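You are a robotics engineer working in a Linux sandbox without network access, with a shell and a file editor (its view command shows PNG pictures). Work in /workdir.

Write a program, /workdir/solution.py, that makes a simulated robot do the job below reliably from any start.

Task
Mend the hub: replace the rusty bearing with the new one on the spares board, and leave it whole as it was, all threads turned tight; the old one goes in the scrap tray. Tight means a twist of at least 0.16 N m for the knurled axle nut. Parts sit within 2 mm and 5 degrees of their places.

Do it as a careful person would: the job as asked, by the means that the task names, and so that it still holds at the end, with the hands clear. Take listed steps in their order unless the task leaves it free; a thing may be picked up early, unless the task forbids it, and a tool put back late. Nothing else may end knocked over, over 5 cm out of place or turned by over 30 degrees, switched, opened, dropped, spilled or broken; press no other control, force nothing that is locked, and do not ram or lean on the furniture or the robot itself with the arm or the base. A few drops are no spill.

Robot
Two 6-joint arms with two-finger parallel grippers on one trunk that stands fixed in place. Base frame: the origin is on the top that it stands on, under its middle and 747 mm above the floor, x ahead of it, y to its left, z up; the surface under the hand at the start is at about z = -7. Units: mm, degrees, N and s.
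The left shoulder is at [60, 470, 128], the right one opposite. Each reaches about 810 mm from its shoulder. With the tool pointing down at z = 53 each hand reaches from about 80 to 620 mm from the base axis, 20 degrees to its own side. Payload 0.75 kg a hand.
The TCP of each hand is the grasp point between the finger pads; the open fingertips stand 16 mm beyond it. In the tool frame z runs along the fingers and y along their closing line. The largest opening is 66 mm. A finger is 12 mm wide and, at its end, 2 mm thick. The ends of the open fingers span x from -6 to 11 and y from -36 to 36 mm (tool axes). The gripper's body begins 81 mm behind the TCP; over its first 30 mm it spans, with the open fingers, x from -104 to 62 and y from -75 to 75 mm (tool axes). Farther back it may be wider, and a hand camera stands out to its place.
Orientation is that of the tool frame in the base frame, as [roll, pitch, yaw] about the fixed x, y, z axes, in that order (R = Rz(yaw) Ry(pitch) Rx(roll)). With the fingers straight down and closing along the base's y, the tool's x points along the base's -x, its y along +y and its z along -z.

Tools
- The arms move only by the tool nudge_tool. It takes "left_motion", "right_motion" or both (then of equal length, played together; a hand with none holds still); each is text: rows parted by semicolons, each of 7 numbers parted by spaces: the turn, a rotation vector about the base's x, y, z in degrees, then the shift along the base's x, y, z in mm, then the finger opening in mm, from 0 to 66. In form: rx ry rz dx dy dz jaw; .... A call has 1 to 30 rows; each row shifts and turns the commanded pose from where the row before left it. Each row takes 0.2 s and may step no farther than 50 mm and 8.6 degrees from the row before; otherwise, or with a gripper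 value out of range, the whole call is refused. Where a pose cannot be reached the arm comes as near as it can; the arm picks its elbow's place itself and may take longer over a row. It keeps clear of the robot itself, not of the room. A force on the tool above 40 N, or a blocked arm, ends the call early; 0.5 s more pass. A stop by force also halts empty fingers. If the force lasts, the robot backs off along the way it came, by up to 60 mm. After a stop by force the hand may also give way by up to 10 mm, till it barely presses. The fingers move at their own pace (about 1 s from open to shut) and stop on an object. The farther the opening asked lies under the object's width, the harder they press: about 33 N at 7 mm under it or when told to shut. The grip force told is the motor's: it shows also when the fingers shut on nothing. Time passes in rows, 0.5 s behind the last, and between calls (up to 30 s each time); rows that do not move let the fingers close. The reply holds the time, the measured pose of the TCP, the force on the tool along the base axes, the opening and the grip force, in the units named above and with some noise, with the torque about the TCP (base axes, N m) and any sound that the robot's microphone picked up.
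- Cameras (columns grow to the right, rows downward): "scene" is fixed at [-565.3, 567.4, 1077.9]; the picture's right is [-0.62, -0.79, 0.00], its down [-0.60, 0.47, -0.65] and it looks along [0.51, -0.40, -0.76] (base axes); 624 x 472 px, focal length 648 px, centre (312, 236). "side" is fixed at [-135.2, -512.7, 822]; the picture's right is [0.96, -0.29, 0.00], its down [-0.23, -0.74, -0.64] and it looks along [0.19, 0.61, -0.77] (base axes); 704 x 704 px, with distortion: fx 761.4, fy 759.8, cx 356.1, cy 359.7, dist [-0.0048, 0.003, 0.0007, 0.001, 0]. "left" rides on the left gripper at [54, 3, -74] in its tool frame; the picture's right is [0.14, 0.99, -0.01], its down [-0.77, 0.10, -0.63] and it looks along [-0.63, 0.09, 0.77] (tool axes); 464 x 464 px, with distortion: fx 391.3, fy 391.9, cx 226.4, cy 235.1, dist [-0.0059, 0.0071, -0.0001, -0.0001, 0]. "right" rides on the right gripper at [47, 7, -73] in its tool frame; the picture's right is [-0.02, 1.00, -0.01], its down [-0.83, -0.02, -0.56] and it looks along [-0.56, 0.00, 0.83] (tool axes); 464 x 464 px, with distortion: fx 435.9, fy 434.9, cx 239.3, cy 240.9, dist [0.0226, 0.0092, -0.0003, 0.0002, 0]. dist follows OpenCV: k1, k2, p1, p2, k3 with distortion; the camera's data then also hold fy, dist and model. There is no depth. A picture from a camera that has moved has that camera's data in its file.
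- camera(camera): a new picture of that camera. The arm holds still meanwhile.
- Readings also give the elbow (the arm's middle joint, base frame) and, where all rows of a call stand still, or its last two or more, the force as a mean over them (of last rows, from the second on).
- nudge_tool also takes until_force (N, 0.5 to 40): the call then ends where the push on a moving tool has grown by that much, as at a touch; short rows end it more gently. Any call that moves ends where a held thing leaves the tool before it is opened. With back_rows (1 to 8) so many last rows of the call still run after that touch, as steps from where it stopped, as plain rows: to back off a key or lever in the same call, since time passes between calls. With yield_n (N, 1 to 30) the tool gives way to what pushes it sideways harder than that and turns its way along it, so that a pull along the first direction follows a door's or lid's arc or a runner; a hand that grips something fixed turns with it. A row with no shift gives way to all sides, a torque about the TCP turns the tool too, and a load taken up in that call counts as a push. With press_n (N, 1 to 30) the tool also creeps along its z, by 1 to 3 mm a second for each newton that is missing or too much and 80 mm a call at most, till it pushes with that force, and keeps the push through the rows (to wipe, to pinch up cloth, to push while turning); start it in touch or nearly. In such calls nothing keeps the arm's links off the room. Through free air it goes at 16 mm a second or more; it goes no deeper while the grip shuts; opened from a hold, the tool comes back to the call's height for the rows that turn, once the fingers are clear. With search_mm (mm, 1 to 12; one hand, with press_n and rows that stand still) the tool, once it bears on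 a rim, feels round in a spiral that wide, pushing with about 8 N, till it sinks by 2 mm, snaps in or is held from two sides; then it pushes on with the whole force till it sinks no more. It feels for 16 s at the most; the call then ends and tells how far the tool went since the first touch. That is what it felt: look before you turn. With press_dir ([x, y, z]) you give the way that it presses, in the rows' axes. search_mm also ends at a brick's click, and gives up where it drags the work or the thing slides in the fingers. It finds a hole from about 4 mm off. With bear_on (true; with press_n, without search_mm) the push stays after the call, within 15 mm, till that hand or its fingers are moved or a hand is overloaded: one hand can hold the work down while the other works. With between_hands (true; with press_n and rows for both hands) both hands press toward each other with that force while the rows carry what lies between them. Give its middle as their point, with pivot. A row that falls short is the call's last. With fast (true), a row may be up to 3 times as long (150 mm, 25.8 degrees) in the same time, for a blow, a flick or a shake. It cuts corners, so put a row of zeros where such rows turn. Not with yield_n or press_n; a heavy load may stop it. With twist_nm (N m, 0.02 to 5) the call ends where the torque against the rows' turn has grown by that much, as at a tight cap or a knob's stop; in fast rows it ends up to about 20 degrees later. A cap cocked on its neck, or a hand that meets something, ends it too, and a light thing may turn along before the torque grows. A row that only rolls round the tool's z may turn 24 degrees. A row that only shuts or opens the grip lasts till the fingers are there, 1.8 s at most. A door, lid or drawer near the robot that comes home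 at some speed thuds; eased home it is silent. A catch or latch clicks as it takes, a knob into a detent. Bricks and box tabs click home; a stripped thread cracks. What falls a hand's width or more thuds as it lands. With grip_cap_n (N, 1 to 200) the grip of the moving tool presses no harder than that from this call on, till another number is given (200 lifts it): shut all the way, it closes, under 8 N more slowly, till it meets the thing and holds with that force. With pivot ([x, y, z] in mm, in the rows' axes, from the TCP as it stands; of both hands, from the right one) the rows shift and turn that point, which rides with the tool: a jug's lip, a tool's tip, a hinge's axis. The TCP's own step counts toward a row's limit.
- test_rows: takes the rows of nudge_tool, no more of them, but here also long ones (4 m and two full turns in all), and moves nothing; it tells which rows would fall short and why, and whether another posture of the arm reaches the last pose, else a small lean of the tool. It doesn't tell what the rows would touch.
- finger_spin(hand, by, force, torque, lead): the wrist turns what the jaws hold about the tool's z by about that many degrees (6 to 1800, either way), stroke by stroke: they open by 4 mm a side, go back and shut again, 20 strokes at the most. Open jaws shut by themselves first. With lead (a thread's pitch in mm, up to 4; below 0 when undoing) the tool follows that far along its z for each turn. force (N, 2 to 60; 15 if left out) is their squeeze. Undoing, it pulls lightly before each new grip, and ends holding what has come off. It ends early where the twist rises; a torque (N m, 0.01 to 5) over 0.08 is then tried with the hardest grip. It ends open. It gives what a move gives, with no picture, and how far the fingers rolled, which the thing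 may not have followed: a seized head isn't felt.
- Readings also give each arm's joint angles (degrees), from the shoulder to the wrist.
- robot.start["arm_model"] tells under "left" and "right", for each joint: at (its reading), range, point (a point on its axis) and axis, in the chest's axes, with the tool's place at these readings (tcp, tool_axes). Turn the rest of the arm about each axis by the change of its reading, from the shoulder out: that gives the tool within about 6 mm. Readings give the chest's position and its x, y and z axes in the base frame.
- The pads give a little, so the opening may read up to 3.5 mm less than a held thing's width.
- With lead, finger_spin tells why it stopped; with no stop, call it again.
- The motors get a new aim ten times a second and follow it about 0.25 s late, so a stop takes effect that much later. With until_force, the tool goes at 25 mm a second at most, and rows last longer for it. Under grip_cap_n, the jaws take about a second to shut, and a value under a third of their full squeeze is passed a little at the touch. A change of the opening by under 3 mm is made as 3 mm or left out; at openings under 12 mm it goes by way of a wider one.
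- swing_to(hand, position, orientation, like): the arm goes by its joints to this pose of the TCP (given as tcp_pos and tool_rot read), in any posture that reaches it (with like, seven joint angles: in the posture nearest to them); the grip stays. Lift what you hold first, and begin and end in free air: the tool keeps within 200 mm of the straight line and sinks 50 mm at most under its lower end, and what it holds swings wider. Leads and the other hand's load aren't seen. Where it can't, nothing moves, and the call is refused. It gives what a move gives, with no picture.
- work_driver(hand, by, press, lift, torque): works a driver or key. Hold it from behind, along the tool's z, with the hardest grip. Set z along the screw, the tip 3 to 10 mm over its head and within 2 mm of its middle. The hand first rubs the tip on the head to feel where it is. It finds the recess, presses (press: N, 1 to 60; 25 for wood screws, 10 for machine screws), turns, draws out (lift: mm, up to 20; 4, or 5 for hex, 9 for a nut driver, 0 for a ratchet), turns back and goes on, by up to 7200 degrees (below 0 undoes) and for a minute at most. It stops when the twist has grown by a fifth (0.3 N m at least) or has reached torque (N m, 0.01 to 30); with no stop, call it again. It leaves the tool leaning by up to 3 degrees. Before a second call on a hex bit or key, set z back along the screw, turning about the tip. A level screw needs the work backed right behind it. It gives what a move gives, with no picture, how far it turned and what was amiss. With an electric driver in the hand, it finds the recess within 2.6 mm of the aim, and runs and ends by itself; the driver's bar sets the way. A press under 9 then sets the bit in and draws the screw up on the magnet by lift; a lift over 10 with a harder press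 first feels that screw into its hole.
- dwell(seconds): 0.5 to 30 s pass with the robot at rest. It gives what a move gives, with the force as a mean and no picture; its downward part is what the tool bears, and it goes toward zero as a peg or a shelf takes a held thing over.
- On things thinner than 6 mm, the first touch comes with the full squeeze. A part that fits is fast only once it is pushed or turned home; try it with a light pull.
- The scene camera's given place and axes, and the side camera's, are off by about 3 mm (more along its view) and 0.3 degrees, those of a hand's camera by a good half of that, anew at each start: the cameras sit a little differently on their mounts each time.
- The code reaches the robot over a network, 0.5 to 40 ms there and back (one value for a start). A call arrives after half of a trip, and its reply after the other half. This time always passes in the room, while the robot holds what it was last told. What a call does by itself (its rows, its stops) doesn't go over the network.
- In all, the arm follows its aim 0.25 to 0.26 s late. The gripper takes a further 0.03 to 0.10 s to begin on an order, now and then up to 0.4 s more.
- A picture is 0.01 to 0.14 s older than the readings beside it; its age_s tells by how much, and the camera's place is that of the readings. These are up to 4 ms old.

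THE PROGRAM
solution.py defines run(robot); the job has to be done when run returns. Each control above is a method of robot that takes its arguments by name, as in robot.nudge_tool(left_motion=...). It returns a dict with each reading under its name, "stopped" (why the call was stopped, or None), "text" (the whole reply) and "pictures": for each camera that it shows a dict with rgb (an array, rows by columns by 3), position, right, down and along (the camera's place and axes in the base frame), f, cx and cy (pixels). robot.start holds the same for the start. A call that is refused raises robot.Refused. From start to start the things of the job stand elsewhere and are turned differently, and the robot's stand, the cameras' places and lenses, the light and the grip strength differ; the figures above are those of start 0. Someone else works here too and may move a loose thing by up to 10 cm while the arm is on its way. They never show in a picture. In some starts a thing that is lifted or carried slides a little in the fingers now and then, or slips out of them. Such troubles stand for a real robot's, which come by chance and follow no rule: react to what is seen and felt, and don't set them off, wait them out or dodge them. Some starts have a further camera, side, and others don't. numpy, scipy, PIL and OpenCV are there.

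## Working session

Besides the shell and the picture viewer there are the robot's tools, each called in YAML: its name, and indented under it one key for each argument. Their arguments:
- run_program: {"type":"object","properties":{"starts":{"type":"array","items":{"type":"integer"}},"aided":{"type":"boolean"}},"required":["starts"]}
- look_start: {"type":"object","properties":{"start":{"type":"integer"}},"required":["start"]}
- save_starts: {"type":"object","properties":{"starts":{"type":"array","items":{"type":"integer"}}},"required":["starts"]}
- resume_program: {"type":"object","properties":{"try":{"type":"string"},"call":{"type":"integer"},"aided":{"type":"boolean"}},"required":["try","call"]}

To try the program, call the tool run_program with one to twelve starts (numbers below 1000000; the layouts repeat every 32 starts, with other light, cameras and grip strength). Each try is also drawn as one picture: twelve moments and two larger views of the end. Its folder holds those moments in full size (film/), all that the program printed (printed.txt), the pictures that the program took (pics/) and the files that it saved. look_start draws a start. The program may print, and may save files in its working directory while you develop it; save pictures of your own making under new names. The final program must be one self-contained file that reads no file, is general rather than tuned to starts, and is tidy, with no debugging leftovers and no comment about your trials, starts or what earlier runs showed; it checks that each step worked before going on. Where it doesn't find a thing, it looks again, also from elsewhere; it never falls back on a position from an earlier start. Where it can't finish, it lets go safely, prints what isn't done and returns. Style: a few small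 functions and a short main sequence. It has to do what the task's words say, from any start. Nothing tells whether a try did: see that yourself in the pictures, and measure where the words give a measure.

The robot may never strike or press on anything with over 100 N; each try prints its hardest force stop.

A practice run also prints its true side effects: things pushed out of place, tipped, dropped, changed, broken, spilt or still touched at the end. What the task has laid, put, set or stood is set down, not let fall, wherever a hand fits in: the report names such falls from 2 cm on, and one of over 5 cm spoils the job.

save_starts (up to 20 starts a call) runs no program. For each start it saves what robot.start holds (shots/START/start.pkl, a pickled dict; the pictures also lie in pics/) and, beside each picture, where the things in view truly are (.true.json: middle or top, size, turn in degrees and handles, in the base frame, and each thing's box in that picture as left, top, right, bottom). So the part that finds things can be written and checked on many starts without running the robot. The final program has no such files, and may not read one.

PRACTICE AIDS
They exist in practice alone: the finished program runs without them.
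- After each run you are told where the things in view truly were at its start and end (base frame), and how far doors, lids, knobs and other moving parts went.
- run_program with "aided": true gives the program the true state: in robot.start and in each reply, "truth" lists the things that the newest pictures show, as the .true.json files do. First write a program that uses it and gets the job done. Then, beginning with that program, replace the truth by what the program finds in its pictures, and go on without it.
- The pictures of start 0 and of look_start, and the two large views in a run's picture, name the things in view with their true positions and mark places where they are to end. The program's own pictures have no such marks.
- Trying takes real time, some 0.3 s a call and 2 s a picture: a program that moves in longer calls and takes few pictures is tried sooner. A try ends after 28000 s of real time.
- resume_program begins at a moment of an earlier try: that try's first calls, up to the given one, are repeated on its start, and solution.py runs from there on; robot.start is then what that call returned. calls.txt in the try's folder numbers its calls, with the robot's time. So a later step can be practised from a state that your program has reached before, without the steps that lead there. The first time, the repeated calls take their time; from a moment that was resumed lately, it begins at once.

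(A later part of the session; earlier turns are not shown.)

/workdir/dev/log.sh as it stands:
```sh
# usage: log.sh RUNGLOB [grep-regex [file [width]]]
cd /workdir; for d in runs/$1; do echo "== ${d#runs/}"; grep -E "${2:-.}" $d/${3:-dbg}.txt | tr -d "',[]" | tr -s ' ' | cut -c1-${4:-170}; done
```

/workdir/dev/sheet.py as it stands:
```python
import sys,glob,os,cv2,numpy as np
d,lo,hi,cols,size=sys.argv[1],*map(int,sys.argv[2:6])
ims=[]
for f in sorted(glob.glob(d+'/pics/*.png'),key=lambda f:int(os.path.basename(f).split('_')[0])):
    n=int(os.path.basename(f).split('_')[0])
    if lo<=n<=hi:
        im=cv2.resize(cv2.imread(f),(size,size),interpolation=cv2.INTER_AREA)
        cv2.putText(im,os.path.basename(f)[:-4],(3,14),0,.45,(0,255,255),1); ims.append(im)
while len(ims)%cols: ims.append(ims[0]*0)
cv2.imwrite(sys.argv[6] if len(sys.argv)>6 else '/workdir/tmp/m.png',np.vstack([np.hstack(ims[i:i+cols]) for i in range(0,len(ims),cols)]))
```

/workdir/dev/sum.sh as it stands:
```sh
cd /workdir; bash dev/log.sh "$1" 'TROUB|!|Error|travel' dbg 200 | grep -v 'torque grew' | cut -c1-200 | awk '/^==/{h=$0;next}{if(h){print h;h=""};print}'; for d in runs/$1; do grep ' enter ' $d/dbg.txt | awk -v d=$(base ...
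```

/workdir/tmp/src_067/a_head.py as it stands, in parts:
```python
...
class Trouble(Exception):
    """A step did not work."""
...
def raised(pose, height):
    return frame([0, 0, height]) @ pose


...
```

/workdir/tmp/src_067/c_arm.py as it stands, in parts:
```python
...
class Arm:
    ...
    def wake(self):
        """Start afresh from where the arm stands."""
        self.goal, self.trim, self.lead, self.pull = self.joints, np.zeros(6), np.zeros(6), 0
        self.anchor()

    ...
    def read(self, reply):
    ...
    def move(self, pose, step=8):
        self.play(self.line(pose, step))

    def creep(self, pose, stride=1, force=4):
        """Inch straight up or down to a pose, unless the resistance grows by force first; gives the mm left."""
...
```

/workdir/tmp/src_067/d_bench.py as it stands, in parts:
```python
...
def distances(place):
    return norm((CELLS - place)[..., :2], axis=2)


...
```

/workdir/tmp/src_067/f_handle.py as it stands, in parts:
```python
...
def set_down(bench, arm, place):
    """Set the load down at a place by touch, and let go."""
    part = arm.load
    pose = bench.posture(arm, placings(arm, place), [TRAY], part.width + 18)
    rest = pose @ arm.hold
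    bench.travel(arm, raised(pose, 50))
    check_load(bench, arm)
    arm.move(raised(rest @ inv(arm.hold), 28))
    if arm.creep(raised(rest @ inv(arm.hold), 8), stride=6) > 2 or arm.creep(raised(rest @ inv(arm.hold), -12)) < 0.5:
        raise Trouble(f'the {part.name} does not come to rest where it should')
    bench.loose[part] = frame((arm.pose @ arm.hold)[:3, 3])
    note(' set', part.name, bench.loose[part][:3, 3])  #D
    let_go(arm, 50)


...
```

```bash
cd /workdir && cat src/e_find.py | grep -v '#D$'
```

```text
# ---------------------------------------------------------------- finding things

SWINGS = (0, 20, -20, 40, -40, 65, -65, 90, -90, 120, -120, 150, -150)
DOUBTS = {5: 0, 15: 0.1, 75: 0.1, 85: 0.04, 95: 0.04, 105: 0.2, 125: 0.15, 160: 0.2, 175: 0.12}    # tilt: doubt


def backed(arm, pose, distance):
    """The pose drawn back so that the camera sees its place between the fingers, or else beside the load."""
    eye = arm.mount[:3, 3]
    if not arm.load:
        return pose @ frame(distance * eye / norm(eye))
    x, y, z = inv(arm.mount)[:3, 3]
    sight = arm.mount[:3, :3] @ [-np.sign(x) * (0.14 + arm.load.radius / 100), min(y / z - 0.15, -0.32), 1]
    return pose @ frame(-eye - sight / sight[2] * (distance + arm.load.pinch - eye[2]))


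def look(bench, arm, place, distance, swing=0):
    """A picture of a place from the arm's camera."""
    poses = (backed(arm, pointing(place, arm.heading(place) + swing + more, lean), distance)
             for lean in (0, 15, -15, 30, 45) for more in SWINGS)
    pose = bench.posture(arm, poses, (), 66, 0)
    arm.jaw = arm.jaw if arm.load else 66
    bench.travel(arm, pose)
    return arm.view()


def sightings(views, part, height):
    """Places on the table where the fixed cameras see the part's colour, the likeliest first."""
    places = lattice((300, 480, 0), 5) + [120, 0, 0]
    score = sum(colour_match(view, part, frame([0, 0, height]), 1, places) ** 2 for view in views)
    found = []
    while score.max() > 0.04 and len(found) < 3:
        found.append(places[score.argmax()] * 1.)
        score[norm(places - found[-1], axis=1) < 50] = 0
    return found


def guesses(bench, part, last, height=0):
    """Places to look for a thing, with the distance to look from: where it was, then farther afield."""
    if last is not None:
        yield from ((last, 70), (last, 170))
    if part.colour:
        for arm in bench.arms:
            bench.rest(arm)
        yield from ((place, 120) for place in sightings(bench.overview(), part, height))
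    places = lattice((200, 400, 0), 130) + [140., 0, 0]
    for index in np.argsort(norm(places - (bench.hub if last is None else last), axis=1)):
        yield places[index], 170


def spot_hub(bench, view, place, reach, play=(3, 3, 0.5, 0.4)):
    """How clearly the picture shows the hub near a place (over 0 will do), and where its foot fits best."""
    base = next((part for part in bench.stack if part.colour == 'red'), AXLE)
    model = base.joined([part for part in [AXLE, *bench.stack] if part not in (base, NUT)])
    model = replace(model, screens=base.solids_of([NUT_TRAVEL] * (NUT in bench.stack)))
    pose = search(view, model, raised(frame(place), base.seat * bench.size), bench.size, reach)
    pose = fit(view, model, pose, bench.size, play)
    margin = match(view, model, pose, bench.size)[0] - (0.22 if base.colour else 0.42) * (1 if reach > 10 else 0.5)
    return margin, apply(pose, [0, 0, model.height * bench.size]) - [0, 0, AXLE.height * bench.size]


def sees_hub(bench, view, reach, place=None):
    """Whether the picture shows the hub; if so, its place is updated."""
    margin, place = spot_hub(bench, view, bench.hub if place is None else place, reach)
    if margin > 0:
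        bench.hub = place * [1, 1, 0]
    return margin > 0


def find_hub(bench):
    """Look at the hub from close by, after searching for it if it has been moved; gives the picture."""
    for place, distance in guesses(bench, SHELL, bench.hub, SHELL.seat):
        with suppress(NoRoom):
            if distance == 70 or sees_hub(bench, look(bench, bench.worker, place + [0, 0, 110], distance), 110, place):
                before = bench.hub
                view = look(bench, bench.worker, bench.on_axle(AXLE.height), 50)
                if sees_hub(bench, view, 30) and norm(bench.hub - before) < 15:
                    return view
    raise Trouble('the hub is not to be seen')


def height_on_axle(bench, view, part, highest):
    """How far above its seat the picture shows a part on the axle; None if it is not there."""
    model = replace(part, screens=part.solids_of([each for each in [AXLE, *bench.stack] if each.seat != part.seat]))
    pose, shifts = frame(bench.on_axle(part.seat)), np.arange(-2, highest, 0.5)[:, None] * [0, 0, 1]
    pose = frame(shifts[match(view, model, pose, bench.size, shifts).argmax()]) @ pose
    pose = fit(view, model, pose, bench.size, (0.1, 0.1, 2, 0.1), (3, 2))
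    return pose[2, 3] - part.seat * bench.size if match(view, model, pose, bench.size)[0] > 0.42 else None


def spot_loose(bench, view, part, pose, reach):
    """How well, and in what pose, the picture shows a loose part that lies about as in the given pose."""
    pose = search(view, part, pose, bench.size, reach, 12 if reach < 50 else 24)
    pose = fit(view, part, pose, bench.size, (5, 5, 5, 0.3 if abs(pose[2, 2]) > 0.99 else 10))
    eye, sight = view.pose[:3, 3], gap(pose, view.pose)[:3]
    x, y, _ = apply(inv(bench.leaflet), eye - sight * eye[2] / sight[2])
    printed = reach > 50 and x > 8 and abs(y) < LEAFLET_WIDTH / 2 + 20
    grounded = -12 < apply(pose, part.rims * bench.size)[:, 2].min() < 45 and norm(pose[:2, 3]) > TRUNK[0, 3]
    edge_on = not part.colour and part.height < part.radius and abs(sight @ pose[:3, 2]) < 0.2 * norm(sight)
    allowance = 1.3 if part is SPACER and not tipped(pose) else 1       # its polished sides mirror the table
    allowance *= 1 if grounded else 0.3 if part.colour else 0
    return (not printed and not edge_on) * allowance * match(view, part, pose, bench.size)[0], pose


def likeliest_pose(bench, view, part, pose, reach):
    """The best score and pose of a loose part near a pose; far from it, the part may lie in any way."""
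    middle, eye, found = frame([0, 0, part.height * bench.size / 2]), view.pose[:3, 3], []

    def consider(poses, around):
        for each in poses:
            score, each = spot_loose(bench, view, part, each, around)
            doubt = np.interp(tilt_of(inv(pose) @ each), *zip(*DOUBTS.items()))
            doubt *= 0.4 if part.colour and reach > 50 else 1
            if doubt and reach > 50:
                score = min(score, all_round_match(view, part, each, bench.size))
            found.append((score - doubt, score, each))
        return max(found, key=itemgetter(0))[1:]

    def tilted(place, tilt, yaws):
        place = eye + (place - eye) * min(1, (eye[2] - 6) / (eye[2] - place[2]))
        return (upright(place, yaw) @ leaning(tilt) @ inv(middle) for yaw in yaws)

    level = frame(pose[:3, 3] * [1, 1, 0])
    score, best = consider([pose, level] + [reverse(level, part.height)] * (part is CAP), reach)
    tilts = [25] if score < 0.52 or part.colour == 'blue' and reach > 50 else []
    if score < 0.68 and reach > 50:
        score, best = consider(tilted([*pose[:2, 3], part.radius], 90, range(0, 180, 20)), reach)
        tilts = [25, 50, 70, 125 if part is CAP else 90] if part.height < part.radius else [70, 90]
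    for tilt in tilts:
        if score > 0.05:
            score, best = consider(tilted((best @ middle)[:3, 3], tilt, range(0, 360, 45 if tilt < 30 else 24)), 10)
    return score, best


def shell_way_round(bench, view, pose):
    """The shell's pose or its reverse, judged by the end that faces the camera: the lower end is red inside."""
    ends = pose, reverse(pose, SHELL.height * bench.size)
    near, far = sorted(ends, key=lambda each: norm(gap(each, view.pose)[:3]))
    bore = view.project(apply(near, circle(12, 0, 16)))[None]
    return near if view.sample(view.colour('red') - 0.4 * view.clear, bore).sum() > 0 else far


def sees(bench, view, part, pose, reach):
    """Whether the picture shows a loose part near a pose, apart from the things known; if so, its pose is updated."""
    others = {**bench.loose, AXLE.joined(bench.stack): frame(bench.hub)}
    for other in others.keys() - {part, TRAY}:
        if not part.colour or other.colour == part.colour:
            view.hide(apply(others[other], other.rims * bench.size))
    if not part.colour:
        view.clear *= ~ndimage.binary_erosion(view.colour('red') + view.colour('yellow') > 0.5, iterations=3)
    score, pose = likeliest_pose(bench, view, part, pose, reach)
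    if score < (0.38 if part.colour == 'red' else 0.52):
        return False
    bench.loose[part] = shell_way_round(bench, view, pose) if part.colour == 'red' else pose
    return True


def find(bench, part):
    """Look for a loose part; if it is not where it was expected, a look from another side has to confirm it."""
    def spot():
        return apply(bench.loose[part], [0, 0, part.height / 2]) * [1, 1, 0]

    def shows(place, distance, swing=0):
        view = look(bench, bench.nearest(place), place + [0, 0, 0.7 * part.height + 4], distance, swing)
        return sees(bench, view, part, frame(place), 0.45 * (distance + 100))

    for guess, distance in guesses(bench, part, spot() if part in bench.loose else None, 4):
        known = dict(bench.loose)
        with suppress(NoRoom):
            if shows(guess, distance):
                if norm(spot() - guess) < 25 or shows(spot(), 80, 40) or shows(spot(), 80, -40):
                    return
        bench.loose = known
    raise Trouble(f'the {part.name} is not to be seen')


def find_tray(bench, arm):
    """Look past the arm's load for a place in the tray that is well away from its walls."""
    for place, _ in guesses(bench, TRAY, bench.loose[TRAY][:3, 3] if TRAY in bench.loose else None):
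        yellow = np.zeros_like(bench.bare)
        for swing, enough in ((0, 38), (60, 38), (-60, 35), (20, 31)):
            with suppress(NoRoom):
                view = look(bench, arm, place, 200, swing)
                yellow |= (plan(view, view.colour('yellow'), 15) > 0.3) & (distances(place) < 200)
                blobs = cv2.findContours(yellow.astype(np.uint8), cv2.RETR_EXTERNAL, cv2.CHAIN_APPROX_NONE)[0]
                hulls = sorted(map(cv2.convexHull, blobs), key=cv2.contourArea)[-1:]
                inside = CELL * ndimage.distance_transform_edt(cv2.fillPoly(np.zeros(yellow.shape), hulls, 1))
                if inside.max() < 12:
                    break
                place = CELLS[inside > inside.max() - 5].mean(0)
                if inside.max() > enough:
                    bench.loose[TRAY] = frame(place)
                    return place
    raise Trouble('the scrap tray is not to be seen')


# ---------------------------------------------------------------- calibration

def adjust(bench, arm, looks):
    """Fit the joint offsets, the camera's mount and the hub's place and size so that all looks at it agree."""
    first = arm is bench.worker
    spread = np.r_[np.radians([3, 0.7, 0.7, 3, 3, 3]), 0, 5 * (not first), 8, np.radians([0.5, 0.5, 0]),
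                   [1.5] * 3, np.radians([0.2] * 3), np.multiply([100, 100, 0, 0.06], first)]
    hub, size = bench.hub, 1 if first else bench.size

    def misfit(change):
        values, errors = change * spread, [change]
        arm.offset, arm.base = values[:6], shifted(frame([0, 0, 4]), values[6:12])
        arm.mount, bench.hub, bench.size = shifted(arm.bracket, values[12:18]), hub + values[18:21], size + values[21]
        for joints, middle, axis in looks:
            camera = arm.pose_at(joints) @ arm.mount
            error = apply(camera, middle * bench.size) - bench.on_axle(FLANGE_TOP)
            errors += [error @ camera[:3, :3] / [0.25, 0.25, norm(middle) / 250], (camera[:2, :3] @ axis) / 0.015,
                       (arm.pose_at(joints) - arm.chain(joints)[1])[:1, 3] / 12]
        return np.concatenate(errors)

    left = misfit(least_squares(misfit, np.zeros(len(spread)), loss='soft_l1', f_scale=2).x)
    return abs(left).max()


def measure_shell(bench, arm, joints, view, reach, depth):
    """The joints, and the shell's flange and axis in the camera's frame; None if the picture does not show it."""
    model = replace(SHELL, screens=SHELL.solids_of([BEARING, CAP, NUT_TRAVEL]))
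    view.pose = arm.pose_at(joints) @ arm.mount
    pose = search(view, model, frame(bench.on_axle(SHELL.seat)), bench.size, reach, depth)
    pose = fit(view, model, pose, bench.size, (10, 10, 10, 5), (8, 5, 3, 2, 2) if depth else (3, 2, 2))
    if match(view, model, pose, bench.size)[0] < 0.25:
        return None
    seen = inv(view.pose) @ pose
    return joints, apply(seen, [0, 0, (FLANGE_TOP - SHELL.seat) * bench.size]) / bench.size, seen[:3, 2]


def calibrate(bench, arm):
    """Look at the shell from several sides to learn where the hand and its camera truly are."""
    shots, looks = [], []
    for distance, swing in ((165, 0), (100, -80), (90, 0), (100, 80), (180, 60), (130, -40), (220, 0), (130, 40)):
        if len(looks) < 6 and (looks or distance > 150):
            with suppress(NoRoom):
                view = look(bench, arm, bench.on_axle(FLANGE_TOP), distance, swing)
                seen = measure_shell(bench, arm, arm.joints, view, 60, 40 if len(looks) < 3 else 8)
                if seen:
                    shots.append((arm.joints, view))
                    looks.append(seen)
                    adjust(bench, arm, looks)
    looks = list(filter(None, (measure_shell(bench, arm, *shot, 4, 0) for shot in shots)))
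    if len(looks) < 4 or adjust(bench, arm, looks) > 8:
        raise Trouble(f'the pictures of the {arm.hand} camera do not agree on the hub')


def touch(bench, height, jaw):
    """Lower the fingertips, astride the axle, till they touch; gives the pose at which they would be at a height."""
    arm = bench.worker
    find_hub(bench)
    place = bench.on_axle(height) + [0, 0, TIP]
    pose = bench.posture(arm, (pointing(place, arm.heading(place) + swing) for swing in SWINGS), [AXLE])
    arm.jaw = jaw * bench.size
    arm.move(raised(pose, (AXLE.height - height) * bench.size + 10))
    arm.creep(raised(pose, 8), stride=12)
    arm.creep(raised(pose, -8))
    arm.relax()
    return pose


def gauge_fingers(bench):
    """Touch the shell's flange to learn how far the worker's fingertips stand out from its camera."""
    arm = bench.worker
    pose = touch(bench, FLANGE_TOP, 47)
    longer = arm.pose[2, 3] - pose[2, 3]
    arm.move(raised(pose, 65))
    if abs(longer) > 7:
        raise Trouble('the fingers do not touch the flange where it is seen')
    arm.base, arm.mount = raised(arm.base, -longer), frame([0, 0, -longer]) @ arm.mount
```

```bash
cd /workdir && grep -E ' set ' runs/069_start328/all.txt | tr -d "',[]" | tr -s ' '; grep -n 'bare' src/*.py | cut -c1-190; ls runs/069_start328/pics/*right.png | tail -9 | xargs -n1 basename | tr '\n' ' '; python3 dev/sheet.py runs/069_start328 900 5000 4 300
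```

```text
222/288 set axle nut 223.61 59.28 -0.79
276/348 set dust cap 7.83 167.48 -0.54
344/427 set hub shell -85. 191.63 -0.24
409/501 set spacer tube 152.74 46.94 1.83
491/603 set rusty bearing 65.85 -153.24 3.83
540/672 set new bearing 241.89 287.16 -0.26
925/1242 set hub shell 208.6 -43.36 0.81
src/b_vision.py:48:            'bare': (red < 0.55 * table[0]) & (abs(blue - table[1]) < 0.14) & (light > table[2] - 0.7),
src/d_bench.py:26:    contrasts, places = [view.colour('white') - view.colour('bare') for view in views], CELLS[::2, ::2]
src/d_bench.py:49:        self.bare, self.leaflet = np.zeros(CELLS.shape[:2], bool), None
src/d_bench.py:65:        """Fresh pictures of the fixed cameras; they are also entered in the map of bare table."""
src/d_bench.py:70:            self.bare |= ndimage.binary_opening(plan(view, view.colour('bare')) > 0.9, iterations=2)
src/e_find.py:183:        yellow = np.zeros_like(bench.bare)
src/f_handle.py:127:    """A bare place on the table where the arm can set its load down and the taker can grip it, or None."""
src/f_handle.py:128:    margin = np.min([CELL * ndimage.distance_transform_edt(bench.bare), distances(bench.hub) - 75,
781_right.png 815_right.png 838_right.png 861_right.png 884_right.png 909_right.png 931_right.png 955_right.png 970_right.png 
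```

View /workdir/tmp/m.png

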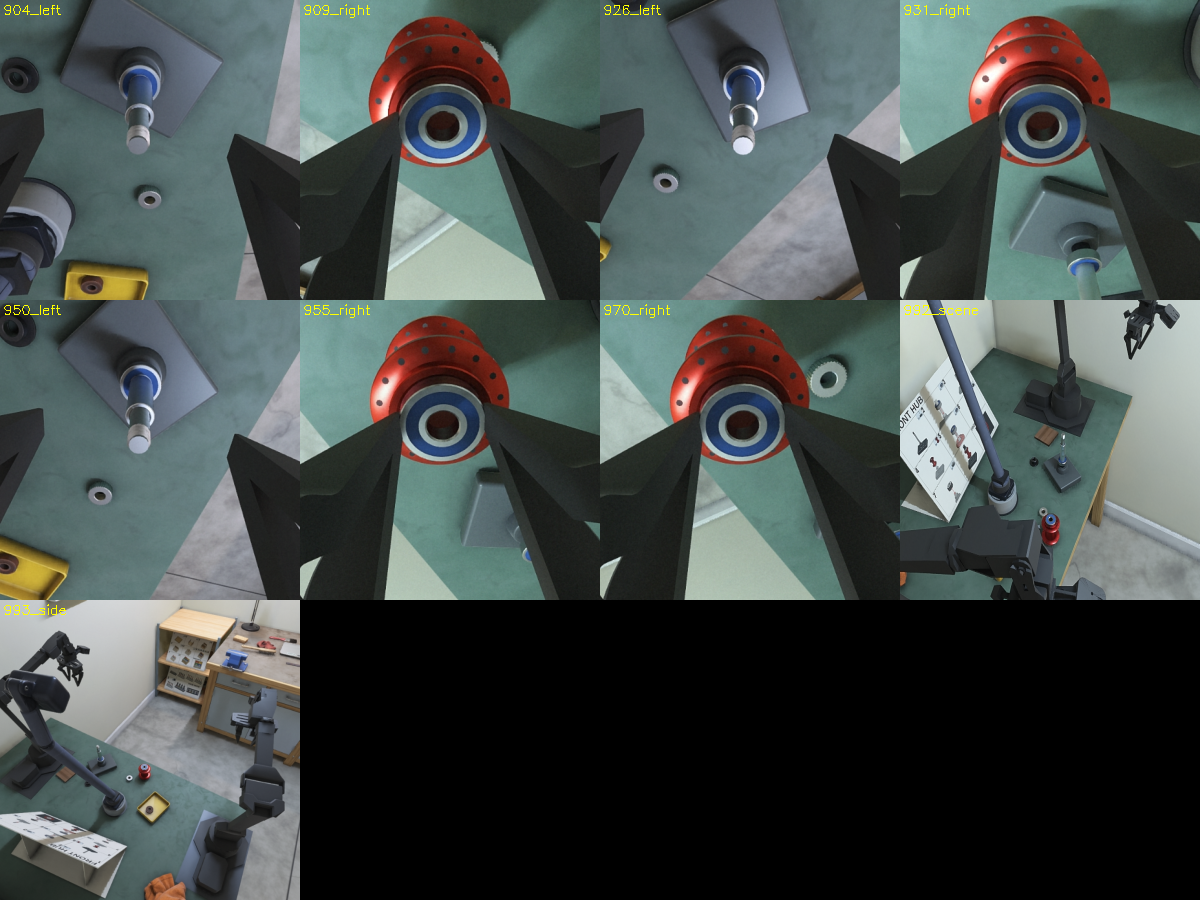

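```bash
cd /workdir && sed -n 20,100p src/a_head.py | cut -c1-175; awk -F/ '($1>=305 && $1<=333) || ($1>=455 && $1<=565)' runs/069_start332/all.txt | tr -d "',[]" | tr -s ' ' | grep -v ' bear -' | cut -c1-200
```

```text
class Trouble(Exception):
    """A step did not work."""


class NoRoom(Trouble):
    """An arm cannot take a pose."""


# ---------------------------------------------------------------- parts

@dataclass(frozen=True, eq=False)
class Part:
    """A turned part, described by its nominal measures."""
    name: str
    height: float
    solids: list                        # cylinders: radius, from height, to height
    rings: list                         # further circular edges: radius, height
    colour: str = ''
    patches: list = ()                  # circles that have (+1) or lack (-1) the colour: radius, height, sign
    screens: list = ()                  # cylinders of other parts that hide some of this one
    seat: float = 0                     # height of its underside on the axle
    pinch: float = 0                    # height at which it is gripped
    width: float = 0                    # its width there
    waist: float = 5                    # height at which it is gripped when it has tipped over
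    bore: float = 0                     # height at which its close fit on the axle begins

    @property
    def radius(self):
        return max(radius for radius, _, _ in self.solids)

    @property
    def rims(self):
        return np.vstack([circle(radius, height, 16) for radius, *ends in self.solids for height in ends])

    @property
    def ring_like(self):
        """Whether it is flat and the same on both faces."""
        return len(self.solids) == 1 and self.height < self.radius

    def span(self, pose):
        """Its width where it is gripped in a pose."""
        return next(2 * radius for radius, _, top in self.solids if top > self.waist) if tipped(pose) else self.width

    def solids_of(self, others):
        """The cylinders of other parts on the axle, in this part's frame."""
        return [(radius, low + part.seat - self.seat, high + part.seat - self.seat)
                for part in others for radius, low, high in part.solids]

    def joined(self, others):
        """This part and others on the axle as one."""
        rings = [(radius, height + part.seat - self.seat) for part in others for radius, height in part.rings]
        top = max(part.seat + part.height for part in [self, *others])
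        return replace(self, height=top - self.seat, solids=self.solids + self.solids_of(others),
                       rings=self.rings + rings)


PITCH, LOWER_SEAT, BARREL, FLANGE_TOP, UPPER_SEAT = 2, 48, 80, 111, 114
AXLE = Part('axle', 148, [(20, 30, 36), (10, 36, 48), (5.75, 48, 136.8), (5.85, 136.8, 146), (5, 147, 148.2)],
            3 * [(5, 148.2)] + 2 * [(5.85, 136.8)])                 # its threaded end weighs most in a fit
BEARING = Part('bearing', 10, [(16, 0.3, 9.45)], [(6, 9.45), (8.9, 10), (13.45, 10)], 'blue',
               [(10.3, 10, 1), (12.2, 10, 1), (21, 10, -1)], seat=UPPER_SEAT, pinch=7.5, width=32)
SPARE = replace(BEARING, name='new bearing')
RUSTY = replace(BEARING, name='rusty bearing', colour='rust', pinch=7,
                patches=[(9, 10, 1), (14, 10, 1), (24, 10, -1)])
SPACER = Part('spacer tube', 56, [(8.5, 0.3, 55.7)], [(6, 0.3), (6, 55.7)], seat=58, pinch=48, width=17, waist=22)
SHELL = Part('hub shell', 64,
             [(19.4, 0, 7.3), (27.8, 7.3, 10.2), (15, 10.2, 53.8), (27.8, 53.8, 56.7), (19.4, 56.7, 63.6)], [], 'red',
             [(25, 57, 1), (22, 10, 1), (12, 32, 1), (48, 32, -1)], seat=54, pinch=62.5, width=39, waist=32, bore=60)
CAP = Part('dust cap', 13, [(17, 0.3, 3.2), (10.3, 3.2, 12.6)], [(6.3, 0.3), (6.3, 12.6)],
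           seat=124, pinch=9, width=20, waist=2)
NUT = Part('axle nut', 12, [(13.6, 0.3, 11.8)], [(6.3, 0.3), (6.3, 11.8)], seat=137, pinch=6.5, width=26.5)
NUT_TRAVEL = replace(NUT, solids=[(13.6, 0, 21)])
TRAY = Part('scrap tray', 21, [(70, 0, 21)], [], 'yellow', [(15, 4, 1), (30, 4, 1), (44, 12, 1), (72, 12, -1)])


# ---------------------------------------------------------------- geometry

def turn(vector):
    return cv2.Rodrigues(np.asarray(vector, float))[0]

305/385 see hub hub shell 198.47 -110.67 36.3 -2.2 1.8 0.04 p38
305/385 see hub hub shell 204.35 -121.77 40.51 -0.5 -0.7 0.11 p38
305/385 see hub hub shell 206.56 -132.12 42.94 -0.6 0.5 0.14 p38
305/385 see hub hub shell 206.89 -136.76 44.59 -0. 0. 0.17 p38
305/385 see hub hub shell 208.46 -144.71 46.39 -0.3 1.4 0.19 p38
305/385 see hub hub shell 204.78 -129.93 49.78 -0. 0.6 0.24 p38
305/385 see hub hub shell 204.63 -129.58 52.26 0.3 -0.4 0.44 p38
305/385 see hub hub shell 205.8 -133.84 53.29 0.1 0.2 0.5 p38
305/385 see hub hub shell 208.88 -146.34 56.68 -0.4 1.3 0.29 p38
305/385 see hub hub shell 209.91 -151.84 59.02 0.1 0.1 0.24 p38
305/385 see hub hub shell 209.47 -150.72 61.73 0.4 -0.8 0.14 p38
305/385 see hub hub shell 208.05 -139.34 64.53 -0.6 -0.2 0.12 p38
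305/385 see hub hub shell 210.37 -149.78 67.8 -1. 1.9 0.09 p38
305/385 helper sees 0.25 -1.65 1.46 -77.54 32.86 104.53 2.41 -27.86 -2.33
308/393 helper holds 27.1 0.32 -0.12 0.25 (axle st 205 -134 67 0)
313/399 travel right 198.2 -153.98 186.29 65. 9. 88. 2. 85. -0. room 38 ends 38 17
316/404 see hub hub shell 205.7 -132.2 52.27 0. 0.1 0.65 p39
316/404 travel right 205.72 -132.06 189.18 65. 13. 83. 2. 86. 0. room 27 ends 27 3
319/406 see hub hub shell 205.88 -132.18 52.2 -0.1 -0.1 0.62 p40
330/419 creep 1 30.4/5 19.8/5 13.1/5 8.8/4 6.3/5 3.8/6 2.4/5 1.3/5 0.4/6 -0.7/5 aim -0.9 -0.26 -0.13 trim -0.1 0.1 -0.2 0.2 0.1 -0.2
332/421 grasp rusty bearing 36.1 33.0 f -2.0 -0.3 -0.32 5.63
332/421 TROUBLE the fingers missed the rusty bearing | remove:1620 take_off:1341 grip_on_axle:1292 grasp:1069
455/599 see loose new bearing 97.91 249.03 7.12 -1. 0.4 0.85 scores 0.85 0.85 0.85 p51
476/621 creep 1 7.4/5 4.2/4 4.4/4 3.7/5 2.3/5 2.1/5 2.0/6 2.0/5 2.0/6 1.8/6 1.8/7 1.7/5 1.3/6 1.5/7 1.4/7 1.4/7 1.4/8 1.4/7 1.4/8 1.5/9 aim -10.4 -0.43 0.89 trim -0.1 -0.1 -0.5 -0.1 1.7 -0.8
478/623 grasp new bearing 29.2 33.1 f -0.8 7.6 -6.94 5.53
479/623 see hand new bearing 91.11 251.31 7.94 -0.1 0.5 0.83 scores 0.47 0.75 0.35 0.37 slid -2.01 7.02 0.66 -0.66 0.06 0.67 free -2.01 7.02 0.66 -0.66 0.06 0.67 p52
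480/626 ! right stopped in row 7 (right hand): the held thing left the tool; the commanded pose is now the measured one 93.84 250.35 58.32 -0.9 -10.7 0.6
480/626 TROUBLE the right arm was stopped on its way | mount:1628 slide_on:1390 over_axle:1356 fetch:1233 pick_up:1132 move:536 play:493
487/634 STEP mount new bearing (axle st 205 -134 67 0) (bearing 99 252 9 0) (rusty b 11 -218 5 0)
487/634 travel right 204.16 -155.24 186.29 64. 9. 88. 2. 85. -16. room 39 ends 45 21
490/640 see hub hub shell 205.61 -131.5 52.33 0.1 -0.2 0.71 p53
490/640 travel right 330.1 -409.9 317.9 11. -2. 74. 2. 109. 1. room 38 ends 38 16
492/645 travel left 59.84 251.51 72.15 -91. -7. 127. 2. 59. -90. room 28 ends 28 21
495/650 see loose new bearing 98.29 253.84 7.66 -0.6 0.5 0.94 scores 0.94 0.94 0.94 p54
495/650 travel left 330.1 410.1 317.9 -14. -1. 74. 2. 107. -3. room 28 ends 28 21
497/659 travel right 105.12 219.6 50.58 81. 59. 48. 27. 34. -36. room 38 ends 38 38
501/669 see loose new bearing 94.26 250.29 7.14 -0.4 0.5 0.86 scores 0.86 0.86 0.86 p55
516/685 creep 1 6.3/2 1.9/2 1.8/2 1.9/2 1.4/3 1.4/3 1.5/4 1.5/4 1.5/3 1.3/4 1.4/4 1.4/4 1.3/5 1.3/7 aim -3.0 -0.46 -0.64 trim -0.2 -0.2 0. -0.3 0.7 -0.1
518/687 grasp new bearing 28.8 32.9 f -0.5 11.46 -0.07 9.47
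519/687 see hand new bearing 93.06 255.08 8.04 -2.9 10.9 0.55 scores 0.25 0.21 0.08 0.37 slid -3.96 0.3 2.7 0.08 10.71 -0.09 free 4.64 -0.81 -7.04 0.17 -0.71 -0.17 p56
520/690 ! right stopped in row 7 (right hand): the held thing left the tool; the commanded pose is now the measured one 94.12 249.47 62.72 -3.1 -13.9 -0.9
520/690 TROUBLE the right arm was stopped on its way | mount:1628 slide_on:1390 over_axle:1356 fetch:1233 pick_up:1132 move:536 play:493
527/698 STEP mount new bearing (axle st 205 -134 67 0) (bearing 98 250 9 0) (rusty b 11 -218 5 0)
527/698 travel right 192.87 -151.23 186.29 66. 9. 88. 2. 85. 16. room 30 ends 30 22
530/704 see hub hub shell 205.3 -131.77 52.49 0.1 -0.2 0.74 p57
530/704 travel right 330.1 -409.9 317.9 11. -2. 74. 2. 109. 1. room 38 ends 38 17
532/709 travel left 118.44 272.49 72.15 -74. -9. 129. 2. 59. 61. room 17 ends 17 22
535/715 see loose new bearing 97.89 251.48 8.83 0.5 -0.2 0.91 scores 0.9 0.9 0.91 p58
535/715 travel left 330.1 410.1 317.9 -14. -1. 74. 2. 107. -3. room 17 ends 17 22
537/724 travel right 96.47 215.99 51.25 85. 56. 54. 3. 27. -1. room 38 ends 38 41
541/734 see loose new bearing 92.78 248.48 7.36 0.1 -0. 0.87 scores 0.87 0.87 0.87 p59
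558/752 creep 1 11.3/4 6.8/4 2.3/5 1.8/5 1.5/3 1.5/3 1.5/5 1.3/7 1.5/6 1.2/4 1.1/7 1.0/6 1.1/6 1.0/7 1.0/7 1.1/9 aim -8.3 -0.2 -0.61 trim -0.1 -0.5 0.4 0.1 1.1 0.8
560/754 grasp new bearing 28.8 33.3 f -0.6 5.98 5.99 6.62
561/754 see hand new bearing 98.81 247.69 7.52 -0.2 0.4 0.87 scores 0.55 0.79 0.52 0.4 slid 0.12 -6.18 -0.82 0.24 0.34 -0.24 free 0.12 -6.18 -0.82 0.24 0.34 -0.24 p60
562/756 travel right 214.28 -267.91 61.96 76. -4. 134. -39. 53. 106. room 32 ends 32 44
```

```bash
cd /workdir && python3 - <<'E'
p='src/f_handle.py'; s=open(p).read()
old=s[s.index("    arm.move(raised(rest @ inv(arm.hold), 28))\n"):s.index("        raise Trouble(f'the {part.name} does not come to rest")]
new='''    pose = rest @ inv(arm.hold)
    arm.move(raised(pose, 28))
    if arm.creep(raised(pose, 8 if part.ring_like else 5), stride=6) > 2 or arm.creep(raised(pose, -12)) < 0.5:
        bench.bare &= distances(place) > part.radius
'''
s=s.replace(old,new).replace('"""Set the load down at a place by touch, and let go."""','"""Set the load down at a place by touch, and let go; a place that is not felt to be free is struck off."""')
open(p,'w').write(s)
E
diff tmp/src_067/f_handle.py src/f_handle.py; cat dev/build.py; grep -n -A8 'def restore' src/y_debug.py | cut -c1-200; ls runs/069_start328/*.pkl | xargs -n1 basename | tr '\n' ' '
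```

```text
112c112
<     """Set the load down at a place by touch, and let go."""
---
>     """Set the load down at a place by touch, and let go; a place that is not felt to be free is struck off."""
118,119c118,121
<     arm.move(raised(rest @ inv(arm.hold), 28))
<     if arm.creep(raised(rest @ inv(arm.hold), 8), stride=6) > 2 or arm.creep(raised(rest @ inv(arm.hold), -12)) < 0.5:
---
>     pose = rest @ inv(arm.hold)
>     arm.move(raised(pose, 28))
>     if arm.creep(raised(pose, 8 if part.ring_like else 5), stride=6) > 2 or arm.creep(raised(pose, -12)) < 0.5:
>         bench.bare &= distances(place) > part.radius
# usage: build.py [STATE.pkl [EXTRA.py]] | build.py final
import sys,glob,zlib,re,py_compile
L=''.join(open(f).read() for f in sorted(glob.glob('/workdir/src/*.py'))).split('\n')
if sys.argv[1:]==['final']:
    s=re.sub(r'\n{4,}','\n\n\n','\n'.join(l[:-4] if l.endswith('  #R') else l for l in L if not l.endswith('#D')))
else:
    s='\n'.join(l for l in L if not l.endswith('#R'))
    if sys.argv[1:] and sys.argv[1]!='-':
        R=[]
        for a in sys.argv[1].split(','):
            d,n=a.split(':'); d='/workdir/runs/'+d
            t=[float(l.split()[1]) for l in open(d+'/calls.txt') if l.split()[0]==n][0]
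            R.append((t,zlib.compress(open(d+'/state%s.pkl'%n,'rb').read())))
        s+='RESUME = %r\n'%R
    if sys.argv[2:]: s+=open(sys.argv[2]).read()
open('/workdir/solution.py','w').write(s); py_compile.compile('/workdir/solution.py',doraise=True)
32:def restore(robot):  #D
33-    class U(pickle.Unpickler):  #D
34-        def persistent_load(self, k): return robot if k == 'robot' else globals()[k]  #D
35-    import io, zlib  #D
36-    bench, steps, STATE['n'], cams = U(io.BytesIO(zlib.decompress(min(RESUME, key=lambda r: abs(r[0] - robot.start['time_s']))[1]))).load(); robot.start = dict(pictures=cams)  #D
37-    if 'experiment' in globals(): steps = experiment(bench, steps)  #D
38-    return bench, steps  #D
shown.pkl state2.pkl state225.pkl state279.pkl state282.pkl state32.pkl state347.pkl state412.pkl state497.pkl state602.pkl state62.pkl state667.pkl state85.pkl 
```

```bash
cd /workdir && cat > tmp/exp328.py <<'E'


def experiment(bench, steps):
    for arm in bench.arms:
        arm.read(arm.robot.dwell(seconds=0.5))
        arm.aim = arm.reading
    for arm in bench.arms:
        arm.wake()
    return steps
E
sed -n 1,31p src/y_debug.py | cut -c1-170 | grep -A7 'class Spy'; python3 dev/build.py 069_start328:667 tmp/exp328.py && echo built
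```

```text
class Spy:  #D
    def __init__(self, robot):  #D
        self._r, self.start, self.Refused = robot, robot.start, robot.Refused; TRUTH['now'] = robot.start.get('truth', [])  #D
    def __getattr__(self, name):  #D
        def call(**k):  #D
            o = getattr(self._r, name)(**k); STATE['n'] += 1; STATE['t'] = o.get('time_s', STATE['t'])  #D
            if 'truth' in o: TRUTH['now'] = o['truth']  #D
            for p in o.get('pictures', {}).values(): p['n'] = STATE['p']; STATE['p'] += 1  #D
built
```

resume_program:
  try: "069_start328"
  call: 691
  aided: true

```text
start 328: the program ran to its end; ended at 1516 s after 467 calls; force stops 0; side effects: none; picture: runs/070_start328/film.png
truly, at the start (base frame, mm): axle stand middle [159.0, 177.0, 76.0], turned 146.0 degrees; bearing middle [9.0, 315.0, 12.0], turned 94.0 degrees; hub shell middle [159.0, 177.0, 89.0], turned 146.0 degrees; bearing middle [159.0, 177.0, 124.0], turned 146.0 degrees; dust cap middle [159.0, 177.0, 136.0], turned 146.0 degrees; knurled axle nut middle [159.0, 177.0, 152.0], turned -22.0 degrees; scrap tray top [73.0, -161.0, 2.0], turned -107.0 degrees; spares board middle [34.0, 309.0, 3.0], turned 80.0 degrees
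truly, at the end (base frame, mm): axle stand middle [159.0, 177.0, 76.0], turned 146.0 degrees; hub shell middle [158.0, 177.0, 89.0], turned 151.0 degrees; bearing middle [159.0, 177.0, 124.0], turned 151.0 degrees; dust cap middle [159.0, 177.0, 136.0], turned 146.0 degrees; knurled axle nut middle [159.0, 177.0, 149.0], turned 2.0 degrees; rusty bearing middle [52.0, -149.0, 8.0], turned 172.0 degrees; scrap tray top [71.0, -160.0, 2.0], turned -106.0 degrees
The axle nut is tight at 0.25 N m.
The hub is mended, and the rusty bearing is in the scrap tray.
```

```bash
cd /workdir && bash dev/sum.sh '070_*' | cut -c1-200; bash dev/log.sh '070_*' ' set | tighten ' all 130; python3 dev/build.py && echo built
```

```text
== 070_start328
736/1006 TROUBLE the hub shell does not come to rest where it should | mount:1630 slide_on:1392 over_axle:1358 fetch:1239 put_aside:1178 set_down:1147
070_start328 hub shell=3
== 070_start328
767/1052 set hub shell 101.13 49.18 0.03
1117/1496 tighten 34 lag 2.29 0.18 146.0 5.0 1.1 -4.8 4.1 160.23 176.88 149.51 25.9 (axle st 159 177 76 0)
1118/1498 tighten 36 lag 2.99 0.33 146.0 4.0 1.9 -8.3 4.7 160.22 176.98 149.41 25.9 (axle st 159 177 76 0)
1119/1499 tighten 38 lag 3.18 0.26 146.0 3.0 0.4 -4.6 3.3 160.29 177.06 149.44 26.0 (axle st 159 177 76 0)
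1120/1501 tighten 40 lag 2.90 0.25 146.0 2.0 0.7 -2.7 4.7 160.29 177.08 149.43 26.0 (axle st 159 177 76 0)
built
```

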